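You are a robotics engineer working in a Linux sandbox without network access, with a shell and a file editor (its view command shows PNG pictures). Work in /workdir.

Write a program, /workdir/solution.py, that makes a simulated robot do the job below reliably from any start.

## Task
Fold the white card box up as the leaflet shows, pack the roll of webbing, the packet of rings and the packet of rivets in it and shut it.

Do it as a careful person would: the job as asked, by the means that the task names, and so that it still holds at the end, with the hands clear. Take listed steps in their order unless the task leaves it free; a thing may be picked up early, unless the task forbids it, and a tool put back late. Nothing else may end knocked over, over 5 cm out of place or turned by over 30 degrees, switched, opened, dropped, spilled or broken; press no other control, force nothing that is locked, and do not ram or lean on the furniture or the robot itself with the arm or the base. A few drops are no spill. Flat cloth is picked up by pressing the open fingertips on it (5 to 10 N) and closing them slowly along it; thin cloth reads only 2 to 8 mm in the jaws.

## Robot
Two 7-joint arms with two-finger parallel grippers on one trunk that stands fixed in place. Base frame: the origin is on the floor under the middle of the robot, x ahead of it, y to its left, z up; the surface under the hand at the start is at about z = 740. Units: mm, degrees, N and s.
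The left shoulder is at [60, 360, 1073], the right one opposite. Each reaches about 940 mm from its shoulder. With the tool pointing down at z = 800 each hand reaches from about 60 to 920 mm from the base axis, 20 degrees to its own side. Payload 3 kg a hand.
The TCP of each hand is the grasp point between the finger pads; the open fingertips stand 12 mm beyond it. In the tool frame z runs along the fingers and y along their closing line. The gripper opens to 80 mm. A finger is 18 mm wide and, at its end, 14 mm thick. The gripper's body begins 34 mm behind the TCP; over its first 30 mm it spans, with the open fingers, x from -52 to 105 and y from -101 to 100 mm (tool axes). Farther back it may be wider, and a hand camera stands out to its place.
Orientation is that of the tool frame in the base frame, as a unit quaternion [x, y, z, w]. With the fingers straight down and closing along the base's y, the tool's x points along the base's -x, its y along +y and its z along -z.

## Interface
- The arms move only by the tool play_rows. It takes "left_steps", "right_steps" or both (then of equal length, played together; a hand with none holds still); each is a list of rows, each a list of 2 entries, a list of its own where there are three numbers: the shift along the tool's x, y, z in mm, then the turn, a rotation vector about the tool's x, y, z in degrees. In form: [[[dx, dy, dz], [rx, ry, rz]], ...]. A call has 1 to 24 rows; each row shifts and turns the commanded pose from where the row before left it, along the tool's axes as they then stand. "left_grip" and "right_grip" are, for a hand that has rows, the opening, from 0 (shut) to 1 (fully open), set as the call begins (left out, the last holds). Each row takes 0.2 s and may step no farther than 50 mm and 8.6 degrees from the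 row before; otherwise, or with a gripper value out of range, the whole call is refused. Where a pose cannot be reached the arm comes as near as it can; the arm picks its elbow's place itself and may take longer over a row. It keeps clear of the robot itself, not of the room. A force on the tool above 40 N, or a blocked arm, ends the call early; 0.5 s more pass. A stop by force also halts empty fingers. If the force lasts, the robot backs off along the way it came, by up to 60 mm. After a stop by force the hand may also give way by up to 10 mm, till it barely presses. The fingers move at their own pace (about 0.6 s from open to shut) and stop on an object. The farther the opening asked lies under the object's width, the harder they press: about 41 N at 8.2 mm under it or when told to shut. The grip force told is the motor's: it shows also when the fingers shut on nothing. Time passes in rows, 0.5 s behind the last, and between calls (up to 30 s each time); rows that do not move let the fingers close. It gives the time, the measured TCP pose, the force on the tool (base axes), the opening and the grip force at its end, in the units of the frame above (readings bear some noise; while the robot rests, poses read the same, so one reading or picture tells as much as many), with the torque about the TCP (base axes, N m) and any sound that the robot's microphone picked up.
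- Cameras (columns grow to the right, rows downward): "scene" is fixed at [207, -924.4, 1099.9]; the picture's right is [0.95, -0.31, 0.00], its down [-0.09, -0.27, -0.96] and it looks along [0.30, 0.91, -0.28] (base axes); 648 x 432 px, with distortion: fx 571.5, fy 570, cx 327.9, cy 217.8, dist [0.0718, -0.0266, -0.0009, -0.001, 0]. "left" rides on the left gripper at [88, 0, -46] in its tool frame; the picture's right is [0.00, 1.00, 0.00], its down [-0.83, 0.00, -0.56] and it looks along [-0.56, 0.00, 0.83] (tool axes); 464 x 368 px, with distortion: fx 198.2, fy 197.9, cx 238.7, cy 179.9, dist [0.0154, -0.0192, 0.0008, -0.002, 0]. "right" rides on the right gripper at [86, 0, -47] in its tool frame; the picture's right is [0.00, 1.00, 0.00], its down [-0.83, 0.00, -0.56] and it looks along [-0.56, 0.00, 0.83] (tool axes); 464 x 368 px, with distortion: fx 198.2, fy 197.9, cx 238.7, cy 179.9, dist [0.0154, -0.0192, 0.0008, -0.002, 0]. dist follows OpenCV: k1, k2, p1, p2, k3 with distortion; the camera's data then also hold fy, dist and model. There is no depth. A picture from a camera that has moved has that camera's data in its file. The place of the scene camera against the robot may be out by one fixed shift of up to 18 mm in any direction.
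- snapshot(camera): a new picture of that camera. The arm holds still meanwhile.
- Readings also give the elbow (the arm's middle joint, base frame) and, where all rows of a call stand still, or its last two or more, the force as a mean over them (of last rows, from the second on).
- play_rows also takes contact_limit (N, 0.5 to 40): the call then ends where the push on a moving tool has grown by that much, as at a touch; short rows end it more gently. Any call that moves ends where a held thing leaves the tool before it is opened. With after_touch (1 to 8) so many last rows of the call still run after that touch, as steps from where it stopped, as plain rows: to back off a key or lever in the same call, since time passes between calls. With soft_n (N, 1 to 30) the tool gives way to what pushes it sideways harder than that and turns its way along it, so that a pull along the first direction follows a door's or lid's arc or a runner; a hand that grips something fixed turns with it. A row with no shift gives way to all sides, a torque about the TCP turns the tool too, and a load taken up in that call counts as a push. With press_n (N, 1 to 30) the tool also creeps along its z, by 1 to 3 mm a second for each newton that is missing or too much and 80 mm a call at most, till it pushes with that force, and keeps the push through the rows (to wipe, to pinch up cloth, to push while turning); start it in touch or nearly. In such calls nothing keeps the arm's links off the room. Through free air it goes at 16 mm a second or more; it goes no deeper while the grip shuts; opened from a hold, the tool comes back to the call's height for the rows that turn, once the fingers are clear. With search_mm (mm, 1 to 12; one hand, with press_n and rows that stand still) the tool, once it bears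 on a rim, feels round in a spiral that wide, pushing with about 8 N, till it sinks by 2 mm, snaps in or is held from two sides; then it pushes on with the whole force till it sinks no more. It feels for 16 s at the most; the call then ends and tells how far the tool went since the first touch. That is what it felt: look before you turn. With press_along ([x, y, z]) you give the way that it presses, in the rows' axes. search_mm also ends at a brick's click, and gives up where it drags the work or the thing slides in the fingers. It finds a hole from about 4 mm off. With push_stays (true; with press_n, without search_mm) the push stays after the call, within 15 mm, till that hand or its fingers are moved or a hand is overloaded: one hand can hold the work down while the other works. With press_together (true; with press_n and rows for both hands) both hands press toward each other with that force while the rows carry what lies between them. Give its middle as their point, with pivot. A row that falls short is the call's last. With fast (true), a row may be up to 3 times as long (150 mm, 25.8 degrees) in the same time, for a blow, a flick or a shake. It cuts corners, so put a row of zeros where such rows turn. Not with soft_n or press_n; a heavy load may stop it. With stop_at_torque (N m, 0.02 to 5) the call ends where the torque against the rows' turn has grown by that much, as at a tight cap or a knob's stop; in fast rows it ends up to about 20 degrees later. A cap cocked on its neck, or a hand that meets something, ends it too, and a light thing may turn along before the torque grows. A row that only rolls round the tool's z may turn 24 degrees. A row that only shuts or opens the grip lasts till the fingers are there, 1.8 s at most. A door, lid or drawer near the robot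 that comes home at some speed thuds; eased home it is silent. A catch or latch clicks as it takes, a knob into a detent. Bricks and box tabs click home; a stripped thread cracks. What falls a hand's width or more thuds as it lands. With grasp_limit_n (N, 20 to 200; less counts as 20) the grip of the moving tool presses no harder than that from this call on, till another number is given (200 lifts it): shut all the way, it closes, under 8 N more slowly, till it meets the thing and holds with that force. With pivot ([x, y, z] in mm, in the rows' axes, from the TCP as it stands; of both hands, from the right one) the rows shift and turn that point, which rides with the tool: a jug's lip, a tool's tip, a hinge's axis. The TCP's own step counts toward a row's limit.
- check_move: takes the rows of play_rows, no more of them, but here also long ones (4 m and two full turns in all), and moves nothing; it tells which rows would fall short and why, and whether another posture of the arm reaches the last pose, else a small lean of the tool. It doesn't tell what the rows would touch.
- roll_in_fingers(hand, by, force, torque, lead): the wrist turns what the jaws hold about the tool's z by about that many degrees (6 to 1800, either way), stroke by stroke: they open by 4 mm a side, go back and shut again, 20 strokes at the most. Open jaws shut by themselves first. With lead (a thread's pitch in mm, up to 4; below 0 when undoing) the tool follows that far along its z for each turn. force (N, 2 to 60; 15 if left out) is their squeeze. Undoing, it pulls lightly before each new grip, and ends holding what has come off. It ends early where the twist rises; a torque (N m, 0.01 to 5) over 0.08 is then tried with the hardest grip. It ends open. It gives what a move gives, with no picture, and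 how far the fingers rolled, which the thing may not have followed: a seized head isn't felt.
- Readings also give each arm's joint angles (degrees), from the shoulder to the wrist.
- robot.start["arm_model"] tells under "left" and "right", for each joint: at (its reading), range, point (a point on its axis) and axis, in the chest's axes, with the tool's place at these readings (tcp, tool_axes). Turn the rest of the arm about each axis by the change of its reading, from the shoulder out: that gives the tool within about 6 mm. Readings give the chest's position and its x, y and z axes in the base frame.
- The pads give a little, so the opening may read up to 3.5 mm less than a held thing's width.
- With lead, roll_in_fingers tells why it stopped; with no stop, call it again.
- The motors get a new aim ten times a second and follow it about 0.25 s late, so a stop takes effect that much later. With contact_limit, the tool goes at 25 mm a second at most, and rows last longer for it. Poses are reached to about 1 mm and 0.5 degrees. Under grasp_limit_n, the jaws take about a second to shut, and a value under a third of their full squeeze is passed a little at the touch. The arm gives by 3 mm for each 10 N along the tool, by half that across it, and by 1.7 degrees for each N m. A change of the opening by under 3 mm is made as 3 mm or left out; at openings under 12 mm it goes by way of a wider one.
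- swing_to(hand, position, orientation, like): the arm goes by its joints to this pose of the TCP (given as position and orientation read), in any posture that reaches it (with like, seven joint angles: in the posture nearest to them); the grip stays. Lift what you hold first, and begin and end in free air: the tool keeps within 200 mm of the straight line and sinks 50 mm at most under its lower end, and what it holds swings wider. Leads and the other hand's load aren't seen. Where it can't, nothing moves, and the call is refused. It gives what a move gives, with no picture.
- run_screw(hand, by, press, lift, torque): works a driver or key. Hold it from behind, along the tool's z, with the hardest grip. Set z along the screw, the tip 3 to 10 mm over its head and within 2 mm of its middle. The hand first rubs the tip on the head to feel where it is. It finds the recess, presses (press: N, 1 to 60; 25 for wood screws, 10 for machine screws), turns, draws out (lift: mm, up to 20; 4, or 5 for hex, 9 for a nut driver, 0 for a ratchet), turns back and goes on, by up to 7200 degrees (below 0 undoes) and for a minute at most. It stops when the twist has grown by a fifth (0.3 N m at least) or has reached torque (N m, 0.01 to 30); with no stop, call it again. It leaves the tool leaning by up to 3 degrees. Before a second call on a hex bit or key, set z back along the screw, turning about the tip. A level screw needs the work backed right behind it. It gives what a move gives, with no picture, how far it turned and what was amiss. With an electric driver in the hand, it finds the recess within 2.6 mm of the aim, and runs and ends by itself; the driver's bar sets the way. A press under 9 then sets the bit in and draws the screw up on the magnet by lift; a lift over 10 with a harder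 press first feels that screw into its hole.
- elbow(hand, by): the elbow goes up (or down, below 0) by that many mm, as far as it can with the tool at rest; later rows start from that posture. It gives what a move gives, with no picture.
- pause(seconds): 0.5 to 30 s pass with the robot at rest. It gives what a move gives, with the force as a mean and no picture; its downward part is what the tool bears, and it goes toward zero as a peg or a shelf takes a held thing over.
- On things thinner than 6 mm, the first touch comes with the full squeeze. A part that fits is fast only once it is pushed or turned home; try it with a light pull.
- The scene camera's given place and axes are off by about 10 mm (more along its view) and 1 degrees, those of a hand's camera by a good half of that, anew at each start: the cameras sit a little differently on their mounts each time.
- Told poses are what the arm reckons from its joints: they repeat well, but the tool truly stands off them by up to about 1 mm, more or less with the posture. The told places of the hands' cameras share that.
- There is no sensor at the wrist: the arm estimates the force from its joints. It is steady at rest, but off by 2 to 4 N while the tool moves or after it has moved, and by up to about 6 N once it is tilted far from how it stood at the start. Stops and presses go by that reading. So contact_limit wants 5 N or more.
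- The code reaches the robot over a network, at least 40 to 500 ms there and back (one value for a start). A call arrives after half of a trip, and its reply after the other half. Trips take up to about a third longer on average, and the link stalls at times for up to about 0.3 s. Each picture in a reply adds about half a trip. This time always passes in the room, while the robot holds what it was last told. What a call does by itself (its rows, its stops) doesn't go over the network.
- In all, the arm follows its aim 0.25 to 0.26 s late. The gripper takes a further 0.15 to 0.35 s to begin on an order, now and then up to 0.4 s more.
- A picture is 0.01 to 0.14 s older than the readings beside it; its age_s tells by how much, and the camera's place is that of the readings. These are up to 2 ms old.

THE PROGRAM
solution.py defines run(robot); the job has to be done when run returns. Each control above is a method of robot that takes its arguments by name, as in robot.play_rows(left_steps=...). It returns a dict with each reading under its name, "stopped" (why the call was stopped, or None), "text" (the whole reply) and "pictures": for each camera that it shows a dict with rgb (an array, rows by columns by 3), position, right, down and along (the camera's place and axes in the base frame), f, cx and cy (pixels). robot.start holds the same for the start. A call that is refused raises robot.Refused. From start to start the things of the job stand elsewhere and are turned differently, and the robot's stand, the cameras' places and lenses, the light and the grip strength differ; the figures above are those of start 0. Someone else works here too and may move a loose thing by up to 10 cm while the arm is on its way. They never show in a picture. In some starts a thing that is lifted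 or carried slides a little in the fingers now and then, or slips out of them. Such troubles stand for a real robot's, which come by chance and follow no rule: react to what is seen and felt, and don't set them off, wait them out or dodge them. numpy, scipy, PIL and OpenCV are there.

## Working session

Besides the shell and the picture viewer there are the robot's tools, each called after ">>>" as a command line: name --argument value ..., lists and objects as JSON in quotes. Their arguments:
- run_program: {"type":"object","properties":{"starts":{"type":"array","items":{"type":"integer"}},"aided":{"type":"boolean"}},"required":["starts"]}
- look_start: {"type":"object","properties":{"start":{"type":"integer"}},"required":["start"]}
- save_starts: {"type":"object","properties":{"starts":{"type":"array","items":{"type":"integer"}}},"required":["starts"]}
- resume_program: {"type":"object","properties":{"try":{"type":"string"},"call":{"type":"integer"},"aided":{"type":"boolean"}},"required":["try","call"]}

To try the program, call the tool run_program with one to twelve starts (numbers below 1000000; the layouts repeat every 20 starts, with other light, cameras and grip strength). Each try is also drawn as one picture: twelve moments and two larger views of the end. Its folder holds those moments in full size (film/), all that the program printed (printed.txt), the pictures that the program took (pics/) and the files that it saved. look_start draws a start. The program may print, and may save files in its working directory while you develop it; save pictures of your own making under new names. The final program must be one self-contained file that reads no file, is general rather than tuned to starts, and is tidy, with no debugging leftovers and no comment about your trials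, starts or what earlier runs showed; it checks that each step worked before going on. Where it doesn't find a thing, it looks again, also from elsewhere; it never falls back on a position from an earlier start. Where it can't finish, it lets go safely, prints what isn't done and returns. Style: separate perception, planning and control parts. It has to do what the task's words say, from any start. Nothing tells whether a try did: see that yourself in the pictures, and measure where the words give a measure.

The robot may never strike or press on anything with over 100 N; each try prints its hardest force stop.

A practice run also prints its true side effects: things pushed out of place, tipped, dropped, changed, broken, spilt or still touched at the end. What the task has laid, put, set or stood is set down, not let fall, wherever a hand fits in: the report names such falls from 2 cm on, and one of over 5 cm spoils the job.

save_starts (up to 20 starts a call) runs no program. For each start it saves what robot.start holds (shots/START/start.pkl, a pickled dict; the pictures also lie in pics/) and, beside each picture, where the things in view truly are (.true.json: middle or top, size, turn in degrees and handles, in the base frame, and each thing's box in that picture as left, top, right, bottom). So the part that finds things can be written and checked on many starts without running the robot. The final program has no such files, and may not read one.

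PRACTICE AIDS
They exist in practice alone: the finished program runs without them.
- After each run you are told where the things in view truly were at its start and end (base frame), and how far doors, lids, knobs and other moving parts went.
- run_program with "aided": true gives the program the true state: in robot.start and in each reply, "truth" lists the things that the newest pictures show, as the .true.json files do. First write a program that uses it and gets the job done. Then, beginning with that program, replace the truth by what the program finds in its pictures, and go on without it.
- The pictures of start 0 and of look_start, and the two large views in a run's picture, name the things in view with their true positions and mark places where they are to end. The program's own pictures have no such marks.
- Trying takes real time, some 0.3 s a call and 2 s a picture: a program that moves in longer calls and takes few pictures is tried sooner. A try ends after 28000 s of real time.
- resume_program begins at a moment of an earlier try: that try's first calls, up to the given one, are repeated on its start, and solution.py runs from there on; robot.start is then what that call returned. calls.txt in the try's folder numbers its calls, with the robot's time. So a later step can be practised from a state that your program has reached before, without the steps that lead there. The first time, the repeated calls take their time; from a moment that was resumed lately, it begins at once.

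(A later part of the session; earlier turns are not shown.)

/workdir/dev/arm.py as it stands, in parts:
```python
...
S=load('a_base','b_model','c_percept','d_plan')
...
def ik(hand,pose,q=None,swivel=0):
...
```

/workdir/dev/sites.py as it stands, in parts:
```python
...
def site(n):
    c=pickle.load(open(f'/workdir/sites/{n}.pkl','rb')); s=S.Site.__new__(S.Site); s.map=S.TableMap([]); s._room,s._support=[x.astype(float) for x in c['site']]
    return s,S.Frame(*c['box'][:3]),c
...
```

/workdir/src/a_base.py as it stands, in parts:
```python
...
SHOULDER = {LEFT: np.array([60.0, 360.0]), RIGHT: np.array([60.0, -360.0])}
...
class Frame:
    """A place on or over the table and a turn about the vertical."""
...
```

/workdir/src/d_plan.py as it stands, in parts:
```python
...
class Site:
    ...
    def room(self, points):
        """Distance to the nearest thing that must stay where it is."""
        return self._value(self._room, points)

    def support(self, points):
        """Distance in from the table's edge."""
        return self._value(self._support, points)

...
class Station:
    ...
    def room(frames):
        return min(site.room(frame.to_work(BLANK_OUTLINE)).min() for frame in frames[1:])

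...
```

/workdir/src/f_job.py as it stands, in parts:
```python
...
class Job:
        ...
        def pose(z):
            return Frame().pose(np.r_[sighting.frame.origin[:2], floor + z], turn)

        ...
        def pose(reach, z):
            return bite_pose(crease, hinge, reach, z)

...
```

```bash
cd /workdir; sed -n 1,330p src/f_job.py
```

```text
# ======================================================================================
# The job
# ======================================================================================

def succeeds(what, action):
    try:
        action()
    except Trouble as trouble:
        print(f"{what}: {trouble}")
        return False
    return True


class Job:
    def __init__(self, robot):
        self.rig = Rig(robot)
        self.box = None
        self.site = None
        self.stations = {}
        self.doubted = None
        self.is_shut = False
        self.places = {}
        self.packed = set()

    def persist(self, what, done, act, recover, tries=4):
        """Act, draw back and look, till the looks tell that it is done."""
        for _ in range(tries):
            if done():
                return
            if not succeeds(what, act) or not done():
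                if not any(succeeds(what, recover) for _ in range(3)):
                    break
        if not done():
            raise GiveUp(f"no success in {what}")

    # ---- looking

    def survey_views(self, x):
        rig = self.rig
        goals = {hand: Frame().pose([x, 300 * outward(hand), 380], 180, (12, 0)) for hand in HANDS}
        rig.play({hand: [at_height(rig.aim[hand], max(rig.aim[hand][2], 300)), goals[hand]] for hand in HANDS},
                 {hand: WIDE_OPEN for hand in HANDS})
        return [rig.look(hand) for hand in HANDS]

    def survey(self):
        """Find the blank, learn how the cameras sit from views all round it, and map the table."""
        rig = self.rig
        for hand in HANDS:
            rig.fix_aim(hand)
            rig.mounts[hand][:] = 0
        views = []
        for x in SURVEY_XS:
            views += self.survey_views(x)
            box = find_box(views) if len(views) > 2 else None
            if box:
                break
        else:
            raise Trouble("the flat box is not to be seen")
        if abs(box.frame.yaw) > 90:
            rig.mirror_frame()
            for view in views:
                view.mirror()
            box = Box(Frame(box.frame.x, -box.frame.y, wrap(180 - box.frame.yaw)))

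        middle = np.clip(box.frame.to_work([0, 70]), [400, -120], [600, 120])
        for hand in HANDS:
            rig.move(other(hand), [Frame().pose([450, -460 * outward(hand), 330], 180)])
            for turn in (90, 0) if hand == LEFT else (270, 360):
                ahead = np.array([cos(turn), sin(turn)]) * (0 if turn % 180 == 0 else 50)
                rig.move(hand, [view_pose(middle + ahead, turn, 290)])
                views.append(rig.look(hand))
            rig.move(hand, [Frame().pose([450, 460 * outward(hand), 330], 180)])
        box, agreed = fit_box(views, box, mounts=list(rig.mounts.values()), reaches=(12, 7, 3, 2))
        if agreed < 0.6:
            raise Trouble("the pictures of the flat box disagree")
        self.box = box
        self.note_goods(views)
        self.site = Site(views, box, list(self.places.values()))
        self.stations = choose_stations(self.site)

    def find_work(self):
        self.persist("finding the flat box", lambda: self.site is not None, self.survey, lambda: None, tries=3)

    def note_goods(self, views):
        for goods in GOODS:
            seen = [s for s in (find_goods(view, goods) for view in views) if s]
            if seen:
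                self.places[goods] = min(seen, key=lambda s: s.misfit)

    def search(self, goods):
        """Look into the box and over the table for a thing whose place is not known."""
        if goods not in self.places:
            self.note_goods([self.view_from_above(0, CLOSE_VIEW_HEIGHT)])
        for x in SURVEY_XS:
            if goods not in self.places:
                self.stand_back()
                self.note_goods(self.survey_views(x))
        if goods not in self.places:
            raise Trouble(f"the {goods.name} is not to be seen")

    def rest(self, hand):
        rig = self.rig
        if hand in rig.inexact or not np.allclose(rig.aim[hand], rest_pose(hand)):
            rig.lift_off(hand)
            rig.travel(hand, rest_pose(hand))
            rig.straighten(hand)

    def stand_back(self):
        for hand in sorted(HANDS, key=lambda hand: -self.rig.aim[hand][0]):
            self.rest(hand)

    def withdraw(self):
        """Leave with the hands clear of the work."""
        if self.stations:
            any(succeeds("drawing the hands back", self.stand_back) for _ in range(3))

    def view_from_above(self, y, height=VIEW_HEIGHT):
        rig, frame = self.rig, self.box.frame
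        place = frame.to_work([-10, y])
        hand = LEFT if place[1] > 0 else RIGHT
        self.stand_back()
        rig.travel(hand, view_pose(np.minimum(place, [620, 1e3]), 180 + frame.yaw, height), height=height)
        return rig.look(hand)

    def inspect(self, y=0.0, unknowns=()):
        """See where the box lies and how the given creases stand; if need be from elsewhere."""
        for shift, height in ((0, VIEW_HEIGHT), (110, VIEW_HEIGHT + 70), (-110, VIEW_HEIGHT + 70)):
            view = self.view_from_above(y + shift, height)
            box = track_box(view, self.box, unknowns)
            if box:
                self.box = box
                return self.note_goods([view])
        raise Trouble("the box is not to be seen")

    def inspect_crease(self, crease, guesses):
        """Seen from its hinge's side, a panel raised a little looks like a flat one: then look from beyond its edge."""
        self.inspect(np.clip(crease.hinge.y, -20, 230), [guesses])
        if sum(map(self.box.angle, guesses[0].keys() & {crease.name, *FRONT_CREASES})) < 45:
            x, y = self.box.frame.carry(crease.hinge).to_work([crease.depth + 80, 0])
            self.stand_back()
            pose = view_pose([np.clip(x, 230, 760), y], turn_for(crease.hand, 0 if x > 560 else 180), VIEW_HEIGHT)
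            self.rig.travel(crease.hand, pose, height=VIEW_HEIGHT)
            self.box = track_box(self.rig.look(crease.hand), self.box, [guesses]) or self.box
            note('second look', {k: round(self.box.angle(k)) for k in guesses[0]})

    def confirm_box(self, hand):
        """Make sure that nobody has moved the box.  A doubt that the next look from above does not bear out is dropped."""
        frame, doubted, self.doubted = self.box.frame, self.doubted, None
        if doubted is None or frame.distance(doubted) > 4:
            seen, agreed = fit_box([self.rig.look(hand)], self.box, reaches=(6, 3))
            note('approach', round(agreed, 2), seen.frame.origin - frame.origin, round(seen.frame.yaw - frame.yaw, 1))
            if agreed < (0.2 if self.rig.holds_something(hand) else 0.35) or frame.distance(seen.frame) > 5:
                self.doubted = frame
                raise Trouble("the box seems to have moved")

    def approach(self, hand, pose, gap):
        self.stand_back()
        self.rig.travel(hand, at_height(pose, TRAVEL_HEIGHT), gap)
        self.confirm_box(hand)

    def hold(self, hand, prop):
        self.approach(hand, prop.over(self.box.frame, 0), prop.gap)
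        self.rig.bear_down(hand, prop, self.box.frame)

    # ---- the goods

    def obstacles(self, goods):
        """What stands up from the table beside this thing."""
        raised = [corners for corners in self.box.slabs().values() if corners[..., 2].max() > 10]
        return raised + [sighting.corners() for neighbour, sighting in self.places.items() if neighbour is not goods]

    def pick(self, goods):
        """Look closely, take the thing across its width and make sure of it.  Gives the hand and the sighting."""
        rig = self.rig
        self.search(goods)
        sighting = self.places.pop(goods)
        self.packed.discard(goods)
        hand = hand_for(sighting.frame)
        self.rest(other(hand))
        for _ in range(3):
            turn, opening = plan_grasp(self.site, hand, sighting, self.obstacles(goods))
            rig.travel(hand, Frame().pose(np.r_[sighting.frame.origin[:2], TRAVEL_HEIGHT], turn), WIDE_OPEN)
            before, sighting = sighting, find_goods(rig.look(hand), goods)
            if sighting is None:
                raise Trouble(f"the {goods.name} is no longer there")
            if sighting.frame.distance(before.frame) < 15:
                break
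        if not sighting.goods.round:
            turn += wrap(sighting.frame.yaw - turn, 180)
        floor = CARD if within_walls(self.box, sighting.frame.origin) else 0.0

        def pose(z):
            return Frame().pose(np.r_[sighting.frame.origin[:2], floor + z], turn)

        rig.move(hand, [pose(TRAVEL_HEIGHT - 30)], opening)
        rig.move(hand, [pose(max(WALL_TOP if floor else 0, sighting.goods.height) + 12)])
        if rig.touch(hand, [pose(grasp_height(sighting.goods))], 12):
            raise Trouble(f"the fingers came down on something beside the {goods.name}")
        rig.grip(hand, 0, rows=6)
        note('picked', goods.name, rig.gap(hand), sighting.goods.width, sighting.frame, round(sighting.misfit, 1))
        if abs(rig.gap(hand) + 1 - sighting.goods.width) > 5:
            rig.grip(hand, opening)
            raise Trouble(f"the fingers missed the {goods.name}")
        return hand, sighting

    def let_go(self, hand, goods):
        """Open the fingers.  The roll's soft rim may cling to one, so the hand rises a little and looks."""
        rig, pose, width = self.rig, self.rig.aim[hand], self.rig.gap(hand)
        if not goods.round:
            return rig.grip(hand, width + 11)
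        for turn in (15, -15, 30, -30):
            rig.grip(hand, WIDE_OPEN)
            before = rig.look(hand)
            rig.move(hand, [shifted(pose, [0, 0, 16])], mm=8)
            if not rides_along(goods, before, rig.look(hand)):
                return
            rig.move(hand, [pose, pose + [0, 0, 0, turn, 0, 0]], mm=4)
            rig.grip(hand, width + 2)
        raise GiveUp(f"the {goods.name} clings to a finger")

    def set_down(self, hand, goods, goal):
        """Lower the thing till it bears, wherever it now sits in the fingers, and let go."""
        self.rig.move(hand, [shifted(goal, [0, 0, 13])], mm=15)
        self.rig.touch(hand, [shifted(goal, [0, 0, -1.5])], 7)
        self.let_go(hand, goods)

    def transfer(self, goods, choose_goal, before_lowering=None):
        """Carry a thing to a pose.  If that goes wrong while it is still held, it is put back."""
        rig = self.rig
        hand, sighting = self.pick(goods)
        start, goal = rig.aim[hand], choose_goal(hand, sighting)
        if within_walls(self.box, start) and within_walls(self.box, goal) and abs(goal[3] - start[3]) < 25:
            way = [shifted(pose, [0, 0, 26]) for pose in (start, goal)]
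        else:
            way = plan_carry(self.site, start, goal, self.obstacles(goods), sighting.goods.radius)
        try:
            rig.move(hand, way, mm=20)
            if abs(rig.gap(hand) + 1 - sighting.goods.width) > 5:
                raise Trouble(f"the {goods.name} has slipped out")
            if before_lowering:
                before_lowering(hand)
            self.set_down(hand, goods, goal)
        except Trouble:
            if rig.holds_something(hand):
                rig.travel(hand, shifted(start, [0, 0, 20]))
                self.set_down(hand, goods, start)
            raise
        rig.lift_off(hand)
        self.note_goods([rig.look(hand)])

    def park(self, goods, ground):
        def spot(hand, sighting):
            place = choose_parking(self.site, sighting, ground, self.obstacles(goods))
            return Frame().pose(place + [0, 0, grasp_height(sighting.goods)], self.rig.aim[hand][3])

        self.transfer(goods, spot)

    def clear_ground(self, frames, more=()):
        ground = needed_ground(frames, self.stations.values()) + list(more)

        def aside(goods):
            sighting = self.places.get(goods)
            return goods in self.packed or (sighting is not None and not in_the_way(self.site, sighting, ground))

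        def look_again(goods):
            self.stand_back()
            self.search(goods)

        for goods in GOODS:
            self.persist(f"moving the {goods.name} aside", lambda: aside(goods),
                         lambda: self.park(goods, ground), lambda: look_again(goods))

    def is_packed(self, goods):
        """It has to lie well in the box, and to have been set down there rather than lost from the fingers."""
        return goods in self.packed and goods in self.places and well_packed(self.box, self.places[goods])

    def pack(self, goods):
        def berth(hand, sighting):
            return self.box.frame.pose(goods.berth.origin + [0, 0, CARD + grasp_height(sighting.goods)], 180)

        def put_in():
            self.transfer(goods, berth, self.confirm_box)
            self.packed.add(goods)

        self.persist(f"packing the {goods.name}", lambda: self.is_packed(goods), put_in, self.inspect, tries=8)

    def check_packing(self):
        """A last look into the box before the lid hides what is in it."""
        self.places.clear()
        for goods in GOODS:
            self.search(goods)
            self.pack(goods)

    # ---- the blank

    def push(self, goal):
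        rig, push = self.rig, Push(self.box.frame, goal)
        self.clear_ground(push.places(), [push.fingers()])
        self.approach(push.hand, push.pose(-10, 0), WIDE_OPEN)
        rig.travel(push.hand, push.pose(-10, 6))
        z = rig.skim(push.hand, lambda height: push.pose(-10, height), 0.0, 1.4)
        self.box = Box(push.places()[-1])
        rig.move(push.hand, [push.pose(np.linalg.norm(push.shift), z)], mm=6)
        rig.move(push.hand, [push.pose(np.linalg.norm(push.shift) - 5, z + 8)])

    def draw_in_blank(self):
        goal = choose_first_place(self.site, self.box.frame)
        note('first place', goal)
        self.persist("pushing the flat box within reach", lambda: self.box.frame.distance(goal) < 18,
                     lambda: self.push(goal), lambda: self.inspect(60), tries=6)
        self.clear_ground([self.box.frame])

    def slide(self, place):
        """Take the box by its near side wall and slide it to a place."""
        rig = self.rig
        frames = plan_slide(self.site, self.box.frame, place)
        self.clear_ground(frames)
        hand = hand_for(Frame(y=frames[0].y + frames[-1].y))
        grips = [wall_grip(hand, frame) for frame in frames]
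        self.approach(hand, grips[0], 44)
        rig.travel(hand, grips[0])
        try:
            rig.grip(hand, 0, rows=6, grasp_limit_n=20)
            if rig.gap(hand) < 1:
                raise Trouble("the fingers missed the side wall")
            self.box = replace(self.box, frame=place)
            rig.move(hand, [shifted(grip, [0, 0, 1.5]) for grip in grips] + grips[-1:], mm=8, degrees=2)
        finally:
```

```bash
cd /workdir; sed -n 331,600p src/f_job.py
```

```text
            rig.grip(hand, 44, grasp_limit_n=200)

    def settle(self, place):
        def placed():
            frame = self.box.frame
            return frame.distance(place) < 15 and abs(frame.yaw - place.yaw) < 4

        self.persist("sliding the box into place", placed, lambda: self.slide(place), self.inspect)
        self.clear_ground([self.box.frame])

    # ---- folding

    def take_stand(self, crease, pose, gap):
        """One hand holds the card, the other comes to a pose; the one that the other's forearm passes over goes first."""
        if crease.holder.elbow_drop:
            self.approach(crease.hand, pose, gap)
            self.rig.travel(crease.hand, pose, gap)
            self.rig.bear_down(other(crease.hand), crease.holder, self.box.frame)
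        else:
            self.hold(other(crease.hand), crease.holder)
            self.rig.travel(crease.hand, pose, gap)

    def bite(self, crease, angle):
        """Feel for the flat panel's top and edge, and lift it by that edge.  Gives its hinge as felt."""
        rig, hand, depth = self.rig, crease.hand, crease.depth
        above = 8 + depth * sin(max(angle, 0))
        hinge = self.box.frame.carry(crease.hinge)

        def pose(reach, z):
            return bite_pose(crease, hinge, reach, z)

        self.take_stand(crease, pose(depth - 18, above), 0)
        rig.work(hand, [pose(depth - 18, 0.3)], mm=2)
        hinge = replace(hinge, z=rig.lowest_tip(hand) - CARD + 0.2)
        if abs(hinge.z) > 2.2:
            raise Trouble(f"the {crease.name} does not lie where it was seen")
        rig.move(hand, [pose(depth - 18, above), pose(depth + 4, above), pose(depth + 4, 2.4)], mm=10)
        z = rig.skim(hand, lambda height: pose(depth + 3, height), hinge.z, 0.9)
        rig.work(hand, [pose(depth - BITE, (z + 0.8) / 2)], mm=1.5)
        resisted = (rig.lag(hand) @ hinge.axes)[0]
        note(f'bite {crease.name} dz {hinge.z:.2f} z {z:.1f} then {rig.lowest_tip(hand) - hinge.z:.1f} resisted {resisted:.1f}')
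        if not 1.5 < resisted < BITE + 3:
            raise Trouble(f"the fingers did not meet the edge of the {crease.name}")
        hinge = hinge.carry(Frame(resisted - BITE + BITE_GIVE))
        arc, away = plan_bite(crease, hinge)
        rig.move(hand, arc)
        left = rig.lag(hand) @ hinge.axes @ [cos(crease.bite_to), 0, sin(crease.bite_to)]
        note(f'   left {left:.1f}')
        rig.work(hand, away, mm=10)
        if left < 1.5:
            raise Trouble(f"the {crease.name} slipped off the finger")
        return hinge

    def stroke(self, crease, peak):
        rig, hand, angle = self.rig, crease.hand, self.box.angle(crease.name)
        hinge = self.bite(crease, angle) if angle < BITE_BELOW else self.box.frame.carry(crease.hinge)
        way_in, over, way_out = plan_stroke(crease, hinge, angle, peak)
        if angle >= BITE_BELOW:
            self.take_stand(crease, way_in[0], 0)
        rig.move(hand, way_in)
        rig.work(hand, over)
        peek('peak')
        rig.wait(crease.dwell)
        rig.work(hand, way_out)

    def fold(self, crease):
        name, (least, most) = crease.name, crease.rest
        peaks = []

        def act():
            angle = self.box.angle(name)
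            peak = min(peaks[-1] + least + 2 - angle, 172) if peaks and angle > least - 15 else crease.peak
            self.stroke(crease, peak)
            peaks.append(peak)

        ears = family([name])[1:]
        guesses = [{name: a, **{ear: min(0, 150 - 2 * a) for ear in ears}} for a in range(0, 104, 3)]
        self.persist(f"folding the {name}", lambda: self.box.angle(name) >= least, act,
                     lambda: self.inspect_crease(crease, guesses))

    def fold_first_side(self):
        self.fold(first_crease(self.box.frame))

    def sweep_ear(self, sign, end):
        rig, hand = self.rig, EAR_HAND[end]
        self.hold(other(hand), EAR_HOLDER[end])
        way_in, sweep = plan_ear(self.box.frame, sign, end)
        rig.travel(hand, way_in[0], WIDE_OPEN)
        rig.move(hand, way_in[1:])
        rig.work(hand, sweep, mm=25)

    def fold_ear(self, sign, end):
        name = ear_name(sign, end)
        unknowns = [[{part(sign, "side"): a} for a in range(66, 94, 3)], [{name: a} for a in range(-32, 112, 4)]]
        self.persist(f"turning the {name} in", lambda: self.box.angle(name) >= EAR_REST,
                     lambda: self.sweep_ear(sign, end), lambda: self.inspect(0, unknowns))

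    def pinch_walls(self, roll):
        """With the palm lightly on the rim, bring the tabs over their slots by the lightest pinch that does it."""
        rig = self.rig
        for pinch in (8, 7, 6, 5):
            rig.work(RIGHT, [rig.aim[RIGHT]] * 3, 15)
            rig.work(RIGHT, [roll.astride(0)], mm=4)
            rig.work(RIGHT, [roll.astride(2), *[roll.astride(4)] * 8], pinch)
            fine(f'pinch {pinch}')
            roll.centre(rig.lag(RIGHT))
            if rig.gap(RIGHT) < DOUBLE_WALL + 0.2:
                break

    def press_rim(self, roll):
        """The palm presses the rim down till the tabs click home.  The card yields slowly."""
        rig, depth = self.rig, 9.0
        rig.work(RIGHT, [roll.astride(depth)], mm=1)
        for force in (27, 29, 31, 32.5, 34, 35, 35, 35):
            while rig.load(RIGHT) < force and depth < 20 and not self.latched():
                depth += np.clip((force - rig.load(RIGHT)) / 2.8, 0.6, 2)
                rig.work(RIGHT, [roll.astride(depth)], mm=0.7)
            if not self.latched():
                rig.wait(5)
            fine(f'latch {depth:.1f}')
            if self.latched():
                break
            roll.centre(rig.lag(RIGHT))
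            rig.work(RIGHT, [roll.astride(depth)], mm=0.7)
        rig.work(RIGHT, [roll.astride(3)], mm=3)

    def latched(self):
        return self.rig.clicks >= 2

    def latch(self, roll, caught):
        for pose, gap in roll.pinching(caught):
            self.rig.work(RIGHT, [(self.rig.aim[RIGHT] + pose) / 2, pose, pose], gap)
        fine('pinched')
        for _ in range(3):
            self.pinch_walls(roll)
            self.press_rim(roll)
            if self.latched():
                return
        raise Trouble("the tabs do not click home")

    def front_stands(self):
        return self.box.angle("front wall") > 80 and self.box.angle("rim") > 35

    def roll_front(self):
        """Go on from however far the front wall and the inner wall are raised."""
        rig, raised = self.rig, sum(map(self.box.angle, FRONT_CREASES))
        caught = raised > 145 and not self.front_stands()

        def follow(way, gap):
            rig.move(RIGHT, way[:1], gap)
            rig.move(RIGHT, way[1:2])
            rig.work(RIGHT, way[2:], mm=4)

        if raised < BITE_BELOW:
            roll = FrontRoll(self.bite(INNER_WALL, raised))
        else:
            roll = FrontRoll(self.box.frame.carry(INNER_WALL.hinge))
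            self.take_stand(INNER_WALL, roll.rolling()[0], roll.GAP)
        if self.front_stands():
            follow(roll.straddling(), roll.GAP)
        elif caught:
            follow(roll.catching(), WIDE_OPEN)
        else:
            if self.box.angle("front wall") < 28:
                follow(roll.raising(), WIDE_OPEN)
            follow(roll.rolling(), roll.GAP)
            if rig.lag(RIGHT)[2] < 1.5:
                raise Trouble("the inner wall is not under the finger")
        fine('rolled')
        if not self.front_stands():
            rig.clicks = 0
        try:
            self.latch(roll, caught)
        finally:
            rig.work(RIGHT, [rig.aim[RIGHT]] * 5, WIDE_OPEN)

    def fold_front(self):
        guesses = [dict(zip(FRONT_CREASES, angles)) for angles in FRONT_STATES]
        self.persist("locking the front wall", lambda: self.front_stands() and self.latched(),
                     self.roll_front, lambda: self.inspect_crease(INNER_WALL, guesses))
        self.box = self.box.bent({**guesses[-1], FAR_SIDE.name: 89, NEAR_SIDE.name: 89})

    def lid_angle(self):
        return sum(map(self.box.angle, LID_CREASES))

    def lift_lid(self):
        """Bend the back wall's crease by the flap, so that the lid stays up far enough to get behind it."""
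        rig, way = self.rig, LidWay(self.box)
        start = max(0.0, way.slope)
        self.approach(LEFT, way.flap_grip(start), 44)
        rig.bear_down(RIGHT, RIM_HOLDER, self.box.frame)
        rig.travel(LEFT, way.flap_grip(start, 60))
        rig.move(LEFT, [way.flap_grip(start)], mm=10)
        try:
            rig.grip(LEFT, 0, rows=6, grasp_limit_n=20)
            if not 0.8 < rig.gap(LEFT) < 6:
                raise Trouble("the fingers missed the flap")
            rig.move(LEFT, [way.flap_grip(angle) for angle in np.linspace(start, way.LIFT, 20)])
            peek('top')
            rig.wait(10)
            rig.move(LEFT, [way.flap_grip(angle) for angle in np.linspace(way.LIFT, 22, 11)])
        finally:
            rig.grip(LEFT, 30, grasp_limit_n=200)
        rig.move(LEFT, [way.flap_grip(22, 70)], mm=12)

    def lay_lid_over(self, way):
        """One hand holds the box by its rim while the other brings the lid over; then it steers the flap in."""
        rig = self.rig
        rig.bear_down(RIGHT, RIM_HOLDER, self.box.frame)
        raising = way.raising()
        rig.travel(LEFT, raising[0], 0, LID_HEADROOM)
        rig.work(LEFT, raising[1:], mm=7)
        peek('raised')
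        rig.work(RIGHT, [rig.let_up(RIGHT), way.tucking(-108)], mm=8)
        rig.work(LEFT, way.lowering(52, 72))
        peek('72')
        rig.work(RIGHT, [way.tucking(-71.5)], mm=4)
        peek('pushed')
        rig.work(LEFT, way.lowering(72, 78.5))
        peek('tucked')
        rig.move(RIGHT, [way.tucking(-125)], mm=10)

    def close_lid(self):
        rig, way = self.rig, LidWay(self.box)
        self.stand_back()
        try:
            if self.lid_angle() < 165:
                self.lay_lid_over(way)
            else:
                rig.travel(LEFT, way.pushing(90, 78.5, 89), 0)
            for pose in way.lowering(78.5, 93):
                rig.work(LEFT, [pose])
                if rig.lag(LEFT)[2] > 5:
                    raise Trouble("something keeps the lid from going down")
            peek('down')
            rig.wait(20)
            rig.move(LEFT, [shifted(rig.aim[LEFT], [0, 0, 30])], mm=4)
        finally:
            rig.headroom = LID_HEADROOM

    def inspect_lid(self):
        self.inspect(60, [[dict(zip(LID_CREASES, angles)) for angles in LID_STATES]])

    def check_shut(self):
        """A lid that looks shut from high up is looked at again from close by."""
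        shut = fit_shut(self.view_from_above(0), self.box)
        self.is_shut = bool(shut and fit_shut(self.view_from_above(0, CLOSE_VIEW_HEIGHT), shut))
        peek('lid seen')
        if not self.is_shut:
            self.inspect_lid()

    def shut(self):
        self.persist("lifting the lid", lambda: LidWay(self.box).slope > 8, self.lift_lid, self.inspect_lid)
        self.persist("shutting the lid", lambda: self.is_shut, self.close_lid, self.check_shut)
```

```bash
cd /workdir; ls; ls runs | tail -15; cat dev/sites.py; cat dev/arm.py
```

```text
__pycache__
dev
pics
runs
shots
sites
solution.py
src
src_bak_2140
src_bak_2225
start0
view
087_start17
087_start18
088_start7
089_start19
090_start0
090_start1
090_start19
090_start5
091_start0
092_start0
093_start0
094_start0
095_start0
096_start5
097_start5
from arm import *
import cv2
def site(n):
    c=pickle.load(open(f'/workdir/sites/{n}.pkl','rb')); s=S.Site.__new__(S.Site); s.map=S.TableMap([]); s._room,s._support=[x.astype(float) for x in c['site']]
    return s,S.Frame(*c['box'][:3]),c
def tile(n,frames=(),polys=()):
    s,f,c=site(n); im=np.full(s._room.shape+(3,),255,np.uint8); im[s._support>0]=(200,225,240); im[s._room<0]=(40,40,40)
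    def poly(P,col): cv2.polylines(im,[s.map.cells(P).round().astype(np.int32)],True,col)
    for p in S.Box(f).slabs().values(): poly(p[0],(150,150,150))
    for k,w in enumerate(frames):
        for p in S.Box(w).slabs().values(): poly(p[0],[(255,0,0),(0,150,0),(0,0,255)][k%3])
    for P in polys: poly(P,(200,0,200))
    for v in c['loose'].values(): cv2.circle(im,tuple(s.map.cells(np.array(v[:2])).round().astype(int).tolist()),8,(0,0,220),1)
    im=np.ascontiguousarray(im[:225,20:380][::-1,::-1]); cv2.putText(im,str(n),(4,20),0,.7,(0,0,255),2); return im
def sheet(T,cols=4):
    T=T+[T[0]*0]*(-len(T)%cols); cv2.imwrite('/workdir/view/a.png',np.vstack([np.hstack(T[i:i+cols]) for i in range(0,len(T),cols)]))
if __name__=='__main__':
    T=[]
    for n in range(20):
        s,f,c=site(n); W=S.choose_stations(s); print(n,[(w.x,w.y,w.yaw) for w in W.values()]); T.append(tile(n,list(W.values()),[w.to_work(z) for k,w in W.items() for z in (k.zones or S.HAND_ZONE)]))
    sheet(T)
"""offline arm model: IK with upright elbow, rough link shapes"""
import sys,pickle,numpy as np
sys.path.insert(0,'/workdir/dev')
from pt import load
from scipy.optimize import least_squares
from scipy.spatial import cKDTree
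S=load('a_base','b_model','c_percept','d_plan')
AM=pickle.load(open('/workdir/shots/0/start.pkl','rb'))['arm_model']['right']
AX=np.array(AM['axis']); AX/=np.linalg.norm(AX,axis=1)[:,None]; PT=np.array(AM['point'])+[0,0,333]; Q0=np.array(AM['at']); RG=np.array(AM['range'])
TCP=np.array(AM['tcp'])+[0,0,333]; TA=np.array(AM['tool_axes']).T
def rod(a,t):
    K=np.array([[0,-a[2],a[1]],[a[2],0,-a[0]],[-a[1],a[0],0]]); return np.eye(3)+np.sin(t)*K+(1-np.cos(t))*K@K
def fk(q):
    R=np.eye(3); t=np.zeros(3); out=[]
    for a,p,d in zip(AX,PT,np.radians(q-Q0)):
        r=rod(a,d); t=R@(p-r@p)+t; R=R@r; out.append((R,t))
    return out
def M(pose): return pose*[1,-1,1,-1,1,-1]+[0,0,0,360,0,0]
def ik(hand,pose,q=None,swivel=0):
    if hand=='left': pose=M(pose)
    A=S.attitude(pose)
    def f(q):
        o=fk(q); R,t=o[6]; E=o[2][0]@PT[3]+o[2][1]-PT[0]; W=o[4][0]@PT[5]+o[4][1]-PT[0]
        n=np.array([-W[1],W[0],0])/np.hypot(*W[:2]); D=(R@TA)@A.T
        return np.r_[R@TCP+t-pose[:3],200*(D-np.eye(3)).ravel(),.02*(E@n+swivel)]
    if q is None:
        b=S.bearing(pose[:2]-PT[0,:2]); q=np.array([b,25,0,125,0,30,np.clip(b-(pose[3]-180),-200,110)])
    else: q=np.r_[q[:6],np.clip(S.bearing(pose[:2]-PT[0,:2])-(pose[3]-180),-200,110)]
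    r=least_squares(f,np.clip(q,RG[:,0]+2.1,RG[:,1]-2.1),bounds=(RG[:,0]+2,RG[:,1]-2),xtol=1e-4,ftol=1e-4,max_nfev=40)
    return r.x,np.linalg.norm(r.fun[:-1])
def cyl(c,a,r,l0,l1,d=7):
    a=S.unit(a); u=S.unit(np.cross(a,[.3,.5,.8])); v=np.cross(a,u); P=[]
    for rr,ls in [(r,np.linspace(l0,l1,int(abs(l1-l0)/d)+2))]+[(x,(l0,l1)) for x in np.arange(0.1,r,d)]:
        th=np.linspace(0,2*np.pi,int(6.3*rr/d)+1,endpoint=False)
        for l in ls: P.append(c+l*a+rr*(np.outer(np.cos(th),u)+np.outer(np.sin(th),v)))
    return np.vstack(P)
def boxp(c,A,lo,hi,d=7):
    g=np.stack(np.meshgrid(*[np.linspace(a,b,int((b-a)/d)+2) for a,b in zip(lo,hi)],indexing='ij'),-1).reshape(-1,3)
    return c+g[((g==lo)|(g==hi)).any(1)]@A.T
W=PT[5]; y6=AX[5]; z5=AX[4]; x5=np.cross(y6,z5)
L5=np.vstack([cyl(W,y6,50,45,115),cyl(W,y6,35,115,128),boxp(W,np.c_[x5,y6,z5],[-35,60,-150],[35,112,0]),boxp(W,np.c_[x5,y6,z5],[-40,30,-220],[40,85,-150]),cyl(W,z5,55,-330,-200)])
L6=np.vstack([cyl(W,y6,48,-50,45),cyl(PT[6],AX[6],44,-189,-55)])
HAND=np.vstack([cyl(PT[6],AX[6],44,-55,0),boxp(TCP,TA,[-32,-101,-100],[32,101,-34]),boxp(TCP,TA,[32,-20,-70],[105,20,-34]),boxp(TCP,TA,[-52,-20,-64],[-32,20,-34])])
def shape(hand,q):
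    o=fk(q); P=[L@o[k][0].T+o[k][1] for k,L in((4,L5),(5,L6),(6,HAND))]
    return [p*[1,-1,1] for p in P] if hand=='left' else P
def clear(ql,qr):
    a,b=shape('left',ql),shape('right',qr); la=np.concatenate([[k]*len(p) for k,p in zip('56h',a)]); lb=np.concatenate([[k]*len(p) for k,p in zip('56h',b)])
    d,i=cKDTree(np.vstack(a)).query(np.vstack(b),distance_upper_bound=120); k=d.argmin()
    return (d[k],la[i[k]]+lb[k]) if np.isfinite(d[k]) else (120,'--')
if __name__=='__main__':
    ql=np.array([24.9,33.3,11.8,125.1,1.0,28.2,-132.9]); qr=np.array([29.1,16.8,17.8,153.4,-14.4,14.0,-42.1])
    for q in(ql,qr): R,t=fk(q)[6]; print(R@TCP+t)
    print(clear(ql,qr),clear(ql,np.array([31.8,16.9,15.7,153.6,-12.4,13.5,-43.3])))
    f=S.Frame(440,-10,12.5); c=S.NEAR_SIDE.swapped(); q1,e=ik('left',c.holder.over(f,0)); print(q1,e)
    for p in S.plan_bite(c,f.carry(c.hinge))[0][::3]: q2,e=ik('right',p); print(q2,round(e,1),clear(q1,q2))
```

```bash
cd /workdir; cat runs/090_start1/printed.txt | cut -c1-220 | tail -30; grep -n -A25 '^47[0-9]' runs/090_start1/trace.txt | head -30 | cut -c1-220; python3 - <<'E'
import sys; sys.path.insert(0,'/workdir/dev')
from sites import *
for n in range(20):
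    s,f,c=site(n); print(n,c['mirror'],np.round([f.x,f.y,f.yaw]),{k:(tuple(np.round(v[:2]).astype(int).tolist()),int(min(np.linalg.norm(np.array(v[:2])-S.SHOULDER[h]) for h in S.HANDS))) for k,v in c['loose'].items()})
E
```

```text
[59] STOP ['park', 'transfer', 'pick'] left hand out of reach, approached as far as the arm can: row 1 (row 1: the arm would meet the robot's body; short by 6.0 mm and 0.0 degrees
moving the packet of rivets aside: left hand out of reach, approached as far as the arm can: row 1 (row 1: the arm would meet the robot's body; short by 6.0 mm and 0.0 degrees)
[277] STOP ['roll_front', 'latch', 'work'] stopped in row 3 (left hand): the force on the tool passed its limit at 40 N (the readings are from after the stop); the commanded pose is n
[497] STOP ['put_in', 'transfer', 'pick'] right hand out of reach, approached as far as the arm can: row 1 (row 1: the arm would meet the robot's body; short by 9.0 mm and 1.0 degree
packing the packet of rings: right hand out of reach, approached as far as the arm can: row 1 (row 1: the arm would meet the robot's body; short by 9.0 mm and 1.0 degrees)
[518] STOP ['put_in', 'transfer', 'pick'] right hand out of reach, approached as far as the arm can: row 1 (row 1: the arm would meet the robot's body; short by 9.0 mm and 0.0 degree
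packing the packet of rings: right hand out of reach, approached as far as the arm can: row 1 (row 1: the arm would meet the robot's body; short by 9.0 mm and 0.0 degrees)
[539] STOP ['put_in', 'transfer', 'pick'] right hand out of reach, approached as far as the arm can: row 1 (row 1: the arm would meet the robot's body; short by 20.0 mm and 1.0 degre
packing the packet of rings: right hand out of reach, approached as far as the arm can: row 1 (row 1: the arm would meet the robot's body; short by 20.0 mm and 1.0 degrees)
[559] STOP ['put_in', 'transfer', 'pick'] right hand out of reach, approached as far as the arm can: row 1 (row 1: the arm would meet the robot's body; short by 10.0 mm and 0.0 degre
packing the packet of rings: right hand out of reach, approached as far as the arm can: row 1 (row 1: the arm would meet the robot's body; short by 10.0 mm and 0.0 degrees)
[580] STOP ['put_in', 'transfer', 'pick'] right hand out of reach, approached as far as the arm can: row 1 (row 1: the arm would meet the robot's body; short by 9.0 mm and 1.0 degree
packing the packet of rings: right hand out of reach, approached as far as the arm can: row 1 (row 1: the arm would meet the robot's body; short by 9.0 mm and 1.0 degrees)
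[601] STOP ['put_in', 'transfer', 'pick'] right hand out of reach, approached as far as the arm can: row 1 (row 1: the arm would meet the robot's body; short by 20.0 mm and 1.0 degre
packing the packet of rings: right hand out of reach, approached as far as the arm can: row 1 (row 1: the arm would meet the robot's body; short by 20.0 mm and 1.0 degrees)
[621] STOP ['put_in', 'transfer', 'pick'] right hand out of reach, approached as far as the arm can: row 1 (row 1: the arm would meet the robot's body; short by 18.0 mm and 1.0 degre
packing the packet of rings: right hand out of reach, approached as far as the arm can: row 1 (row 1: the arm would meet the robot's body; short by 18.0 mm and 1.0 degrees)
[641] STOP ['put_in', 'transfer', 'pick'] right hand out of reach, approached as far as the arm can: row 1 (row 1: the arm would meet the robot's body; short by 10.0 mm and 0.0 degre
packing the packet of rings: right hand out of reach, approached as far as the arm can: row 1 (row 1: the arm would meet the robot's body; short by 10.0 mm and 0.0 degrees)
END packing the packet of rings GiveUp no success in packing the packet of rings
414:470 play_rows rest/travel | l p[480 360 212] q[ -2 -11   2 151   0  40   0] e[ 81 358 659] | r p[ 480 -360  212] q[ -1 -11   1 151   1  40  -1] e[  81 -359  659]
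415:471 swing_to straighten/_swing | l p[480 360 212] q[ -2 -11   2 151   0  40   0] e[ 81 358 659] | r p[ 480 -360  212] q[ -1 -11   1 151   1  40  -1] e[  81 -359  659]
416:472 play_rows pick/travel | l p[480 360 212] q[ -2 -11   2 151   0  40   0] e[ 81 358 659] | r p[ 531 -466  122] q[ -7  11  -5 141   2  28 -44] e[ 198 -385  628]
417:474 play_rows transfer/pick | l p[480 360 212] q[ -2 -11   2 151   0  40   0] e[ 81 358 659] | r p[ 530 -462   92] q[ -7  15  -5 141   3  24 -45] e[ 220 -387  616]
418:475 play_rows transfer/pick | l p[480 360 212] q[ -2 -11   2 151   0  40   0] e[ 81 358 659] | r p[ 531 -462   44] q[ -8  23  -3 140   5  18 -46] e[ 257 -393  592]
419:476 play_rows pick/touch | l p[480 360 212] q[ -2 -11   2 151   0  40   0] e[ 81 358 659] | r p[ 531 -462   21] q[ -9  27  -3 138   5  15 -46] e[ 273 -396  578]
420:477 play_rows pick/grip | l p[480 360 212] q[ -2 -11   2 151   0  40   0] e[ 81 358 659] | r p[ 531 -462   21] q[ -9  27  -3 138   5  15 -46] e[ 273 -396  578]
421:478 play_rows put_in/transfer | l p[480 360 212] q[ -2 -11   2 151   0  40   0] e[ 81 358 659] | r p[ 394 -199   89] q[ 37   3 -11 161   2  16  21] e[ 149 -313  644]
422:479 play_rows put_in/transfer | l p[480 360 212] q[ -2 -11   2 151   0  40   0] e[ 81 358 659] | r p[ 394 -112   38] q[ 45  18  -6 151  10  10  35] e[ 192 -241  607]
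423-481 play_rows transfer/set_down | l p[480 360 212] q[ -2 -11   2 151   0  40   0] e[ 81 358 659] | r p[ 394 -111   36] q[ 45  19  -6 151  11  10  35] e[ 193 -240  606]
424-482 play_rows set_down/touch | l p[480 360 212] q[ -2 -11   2 151   0  40   0] e[ 81 358 659] | r p[ 394 -112   24] q[ 44  21  -5 150  11   8  35] e[ 202 -233  598]
425-483 play_rows let_go/grip | l p[480 360 212] q[ -2 -11   2 151   0  40   0] e[ 81 358 659] | r p[ 394 -112   24] q[ 44  21  -5 150  11   8  35] e[ 202 -233  598]
426-485 play_rows set_down/let_go | l p[480 360 212] q[ -2 -11   2 151   0  40   0] e[ 81 358 659] | r p[ 394 -112   40] q[ 45  18  -6 151  10  11  36] e[ 191 -242  608]
427-487 play_rows lift_off/work | l p[480 360 212] q[ -2 -11   2 151   0  40   0] e[ 81 358 659] | r p[ 395 -111  110] q[ 49   5 -12 153   2  22  41] e[ 143 -291  641]
428-489 play_rows rest/travel | l p[480 360 212] q[ -2 -11   2 151   0  40   0] e[ 81 358 659] | r p[ 395 -111  109] q[ 49   5 -12 153   3  22  41] e[ 143 -291  641]
429-490 swing_to fix_aim/_swing | l p[480 360 212] q[ -2 -11   2 151   0  40   0] e[ 81 358 659] | r p[ 395 -111  109] q[ 49   5 -12 153   3  22  41] e[ 143 -291  641]
430-491 play_rows rest/travel | l p[480 360 212] q[ -2 -11   2 151   0  40   0] e[ 81 358 659] | r p[ 395 -111  109] q[ 49   5 -12 153   3  22  41] e[ 143 -291  641]
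431-492 swing_to straighten/_swing | l p[480 360 212] q[ -2 -11   2 151   0  40   0] e[ 81 358 659] | r p[ 395 -111  109] q[ 49   5 -12 153   3  22  41] e[ 143 -291  641]
432-493 play_rows pick/travel | l p[480 360 212] q[ -2 -11   2 151   0  40   0] e[ 81 358 659] | r p[ 395 -111  109] q[ 49   5 -12 153   3  22  41] e[ 143 -291  641]
433-494 swing_to fix_aim/_swing | l p[480 360 212] q[ -2 -11   2 151   0  40   0] e[ 81 358 659] | r p[ 395 -111  109] q[ 49   5 -12 153   3  22  41] e[ 143 -291  641]
434-495 play_rows pick/travel | l p[480 360 212] q[ -2 -11   2 151   0  40   0] e[ 81 358 659] | r p[ 299 -481  122] q[ 23 -34 -68 173 -55  41 -94] e[ -52 -490  611]
435-497 play_rows transfer/pick | l p[480 360 212] q[ -2 -11   2 151   0  40   0] e[ 81 358 659] | r p[ 300 -479  101] q[ 24 -23 -68 174 -52  29 -94] e[   4 -469  636]
436-498 play_rows lift_off/work | l p[480 360 212] q[ -2 -11   2 151   0  40   0] e[ 81 358 659] | r p[ 301 -480  115] q[ 21 -29 -64 174 -51  35 -95] e[ -25 -473  627]
437-499 play_rows rest/travel | l p[480 360 212] q[ -2 -11   2 151   0  40   0] e[ 81 358 659] | r p[ 301 -481  115] q[ 21 -28 -65 174 -51  35 -95] e[ -25 -473  628]
438-500 swing_to fix_aim/_swing | l p[480 360 212] q[ -2 -11   2 151   0  40   0] e[ 81 358 659] | r p[ 300 -480  115] q[ 21 -29 -64 174 -51  35 -95] e[ -26 -473  627]
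439-501 play_rows rest/travel | l p[480 360 212] q[ -2 -11   2 151   0  40   0] e[ 81 358 659] | r p[ 480 -360  212] q[ 32 -13 -33 150 -11  41   8] e[  81 -400  656]
440-502 swing_to straighten/_swing | l p[480 360 212] q[ -2 -11   2 151   0  40   0] e[ 81 358 659] | r p[ 480 -360  212] q[  0 -11   0 151   0  40   0] e[  81 -360  659]
441-503 play_rows view_from_above/travel | l p[480 360 212] q[ -2 -11   2 151   0  40   0] e[ 81 358 659] | r p[ 500 -114  262] q[ 12   6  14 120   9  70  28] e[ 164 -317  640]
442-505 play_rows rest/travel | l p[480 360 212] q[ -2 -11   2 151   0  40   0] e[ 81 358 659] | r p[ 480 -361  212] q[  0 -11   0 151   0  40   0] e[  81 -360  659]
443-506 swing_to straighten/_swing | l p[480 360 212] q[ -2 -11   2 151   0  40   0] e[ 81 358 659] | r p[ 480 -360  212] q[  0 -11   0 151   0  40   0] e[  81 -359  659]
0 1 [493. -48.  -0.] {0: ((402, -392), 343), 1: ((684, -335), 624), 2: ((545, 406), 487)}
1 1 [ 480. -182.    4.] {0: ((528, -435), 474), 1: ((298, -446), 252), 2: ((321, 281), 272)}
2 1 [ 535. -139.   12.] {0: ((733, -374), 673), 1: ((556, -488), 512), 2: ((637, 241), 589)}
3 1 [466. -38.  13.] {0: ((453, -477), 410), 1: ((568, -291), 512), 2: ((559, 406), 500)}
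4 -1 [ 475. -110.   23.] {0: ((356, 366), 295), 1: ((471, 268), 420), 2: ((664, -387), 604)}
5 1 [440. -10.  12.] {0: ((361, -284), 310), 1: ((472, -335), 412), 2: ((574, 431), 519)}
6 1 [396. -13. -25.] {0: ((352, -341), 293), 1: ((509, -336), 449), 2: ((310, 305), 256)}
7 -1 [581. 100.  29.] {0: ((550, 556), 528), 1: ((829, 370), 769), 2: ((476, -284), 423)}
8 1 [527.   5. -19.] {0: ((697, -321), 638), 1: ((611, -428), 555), 2: ((595, 432), 539)}
9 1 [ 449. -103.   10.] {0: ((370, -407), 313), 1: ((595, -337), 535), 2: ((371, 302), 316)}
10 1 [460.  -2. -14.] {0: ((361, -245), 322), 1: ((588, -316), 529), 2: ((396, 378), 336)}
11 1 [476. -83.  19.] {0: ((444, -420), 388), 1: ((584, -396), 525), 2: ((589, 401), 531)}
12 1 [485. -73.  26.] {0: ((669, -335), 609), 1: ((515, -488), 472), 2: ((565, 258), 515)}
13 1 [ 481. -235.   10.] {0: ((401, -493), 365), 1: ((603, -535), 571), 2: ((582, 287), 526)}
14 1 [443. -92. -13.] {0: ((370, -346), 310), 1: ((647, -287), 591), 2: ((655, 346), 595)}
15 -1 [534.   4.  20.] {0: ((356, 402), 299), 1: ((664, 358), 603), 2: ((404, -215), 373)}
16 1 [431. -52. -14.] {0: ((290, -288), 240), 1: ((439, -358), 379), 2: ((506, 380), 446)}
17 1 [565.  89.  20.] {0: ((617, -355), 556), 1: ((521, -223), 481), 2: ((713, 371), 652)}
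18 1 [ 443. -158.    2.] {0: ((355, -502), 327), 1: ((679, -363), 619), 2: ((410, 237), 370)}
19 1 [677. -31.  24.] {0: ((612, -278), 557), 1: ((662, -436), 606), 2: ((634, 394), 575)}
```

```bash
cd /workdir; python3 - <<'E'
import sys; sys.path.insert(0,'/workdir/dev')
from sites import *
for n in range(20):
    s,f,c=site(n)
    xs=np.arange(100,500,4.); P=np.c_[xs,xs*0-360]; Q=np.c_[xs,xs*0+360]
    e=lambda P:(xs[s.support(P)>0].min() if (s.support(P)>0).any() else -1)
    R=np.array([(x,y) for x in range(240,400,10) for y in range(-500,-220,10)],float)
    print(n,'edge',e(P),e(Q),'room',round(s.room(R).min()),round(s.room(R*[1,-1]).min()))
print(RG)
for z in (9,60,110,200):
  print(z,[ (r,np.round(ik('right',S.Frame().pose([60+r,-360,z],180))[0][[1,3,5]]).astype(int).tolist()) for r in (250,280,310,340,370,400)])
E
```

```text
0 edge 328.0 328.0 room 177 250
1 edge 224.0 228.0 room 233 250
2 edge 328.0 328.0 room 250 250
3 edge 328.0 332.0 room 177 250
4 edge 280.0 280.0 room 250 203
5 edge 228.0 228.0 room 137 250
6 edge 228.0 228.0 room 137 242
7 edge 376.0 376.0 room 250 244
8 edge 380.0 376.0 room 242 250
9 edge 228.0 228.0 room 230 250
10 edge 228.0 228.0 room 187 250
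11 edge 280.0 276.0 room 163 250
12 edge 328.0 332.0 room 250 250
13 edge 280.0 280.0 room 250 250
14 edge 280.0 280.0 room 159 250
15 edge 332.0 328.0 room 250 222
16 edge 232.0 228.0 room 137 226
17 edge 328.0 328.0 room 86 250
18 edge 280.0 280.0 room 250 250
19 edge 472.0 476.0 room 250 250
[[-164.  164.]
 [ -99.   99.]
 [-164.  164.]
 [   6.  174.]
 [-164.  164.]
 [ -33.  179.]
 [-209.  119.]]
9 [(250, [17, 163, 0]), (280, [17, 163, 0]), (310, [17, 163, 0]), (340, [17, 163, 1]), (370, [18, 158, 3]), (400, [20, 153, 6])]
60 [(250, [42, 172, 42]), (280, [11, 172, 13]), (310, [1, 171, 8]), (340, [4, 166, 10]), (370, [7, 161, 12]), (400, [10, 156, 15])]
110 [(250, [-93, 172, 94]), (280, [-39, 172, 42]), (310, [-14, 172, 21]), (340, [-8, 167, 21]), (370, [-4, 162, 22]), (400, [0, 156, 23])]
200 [(250, [-97, 172, 100]), (280, [-49, 172, 55]), (310, [-32, 170, 43]), (340, [-26, 165, 41]), (370, [-20, 159, 40]), (400, [-14, 154, 40])]
```

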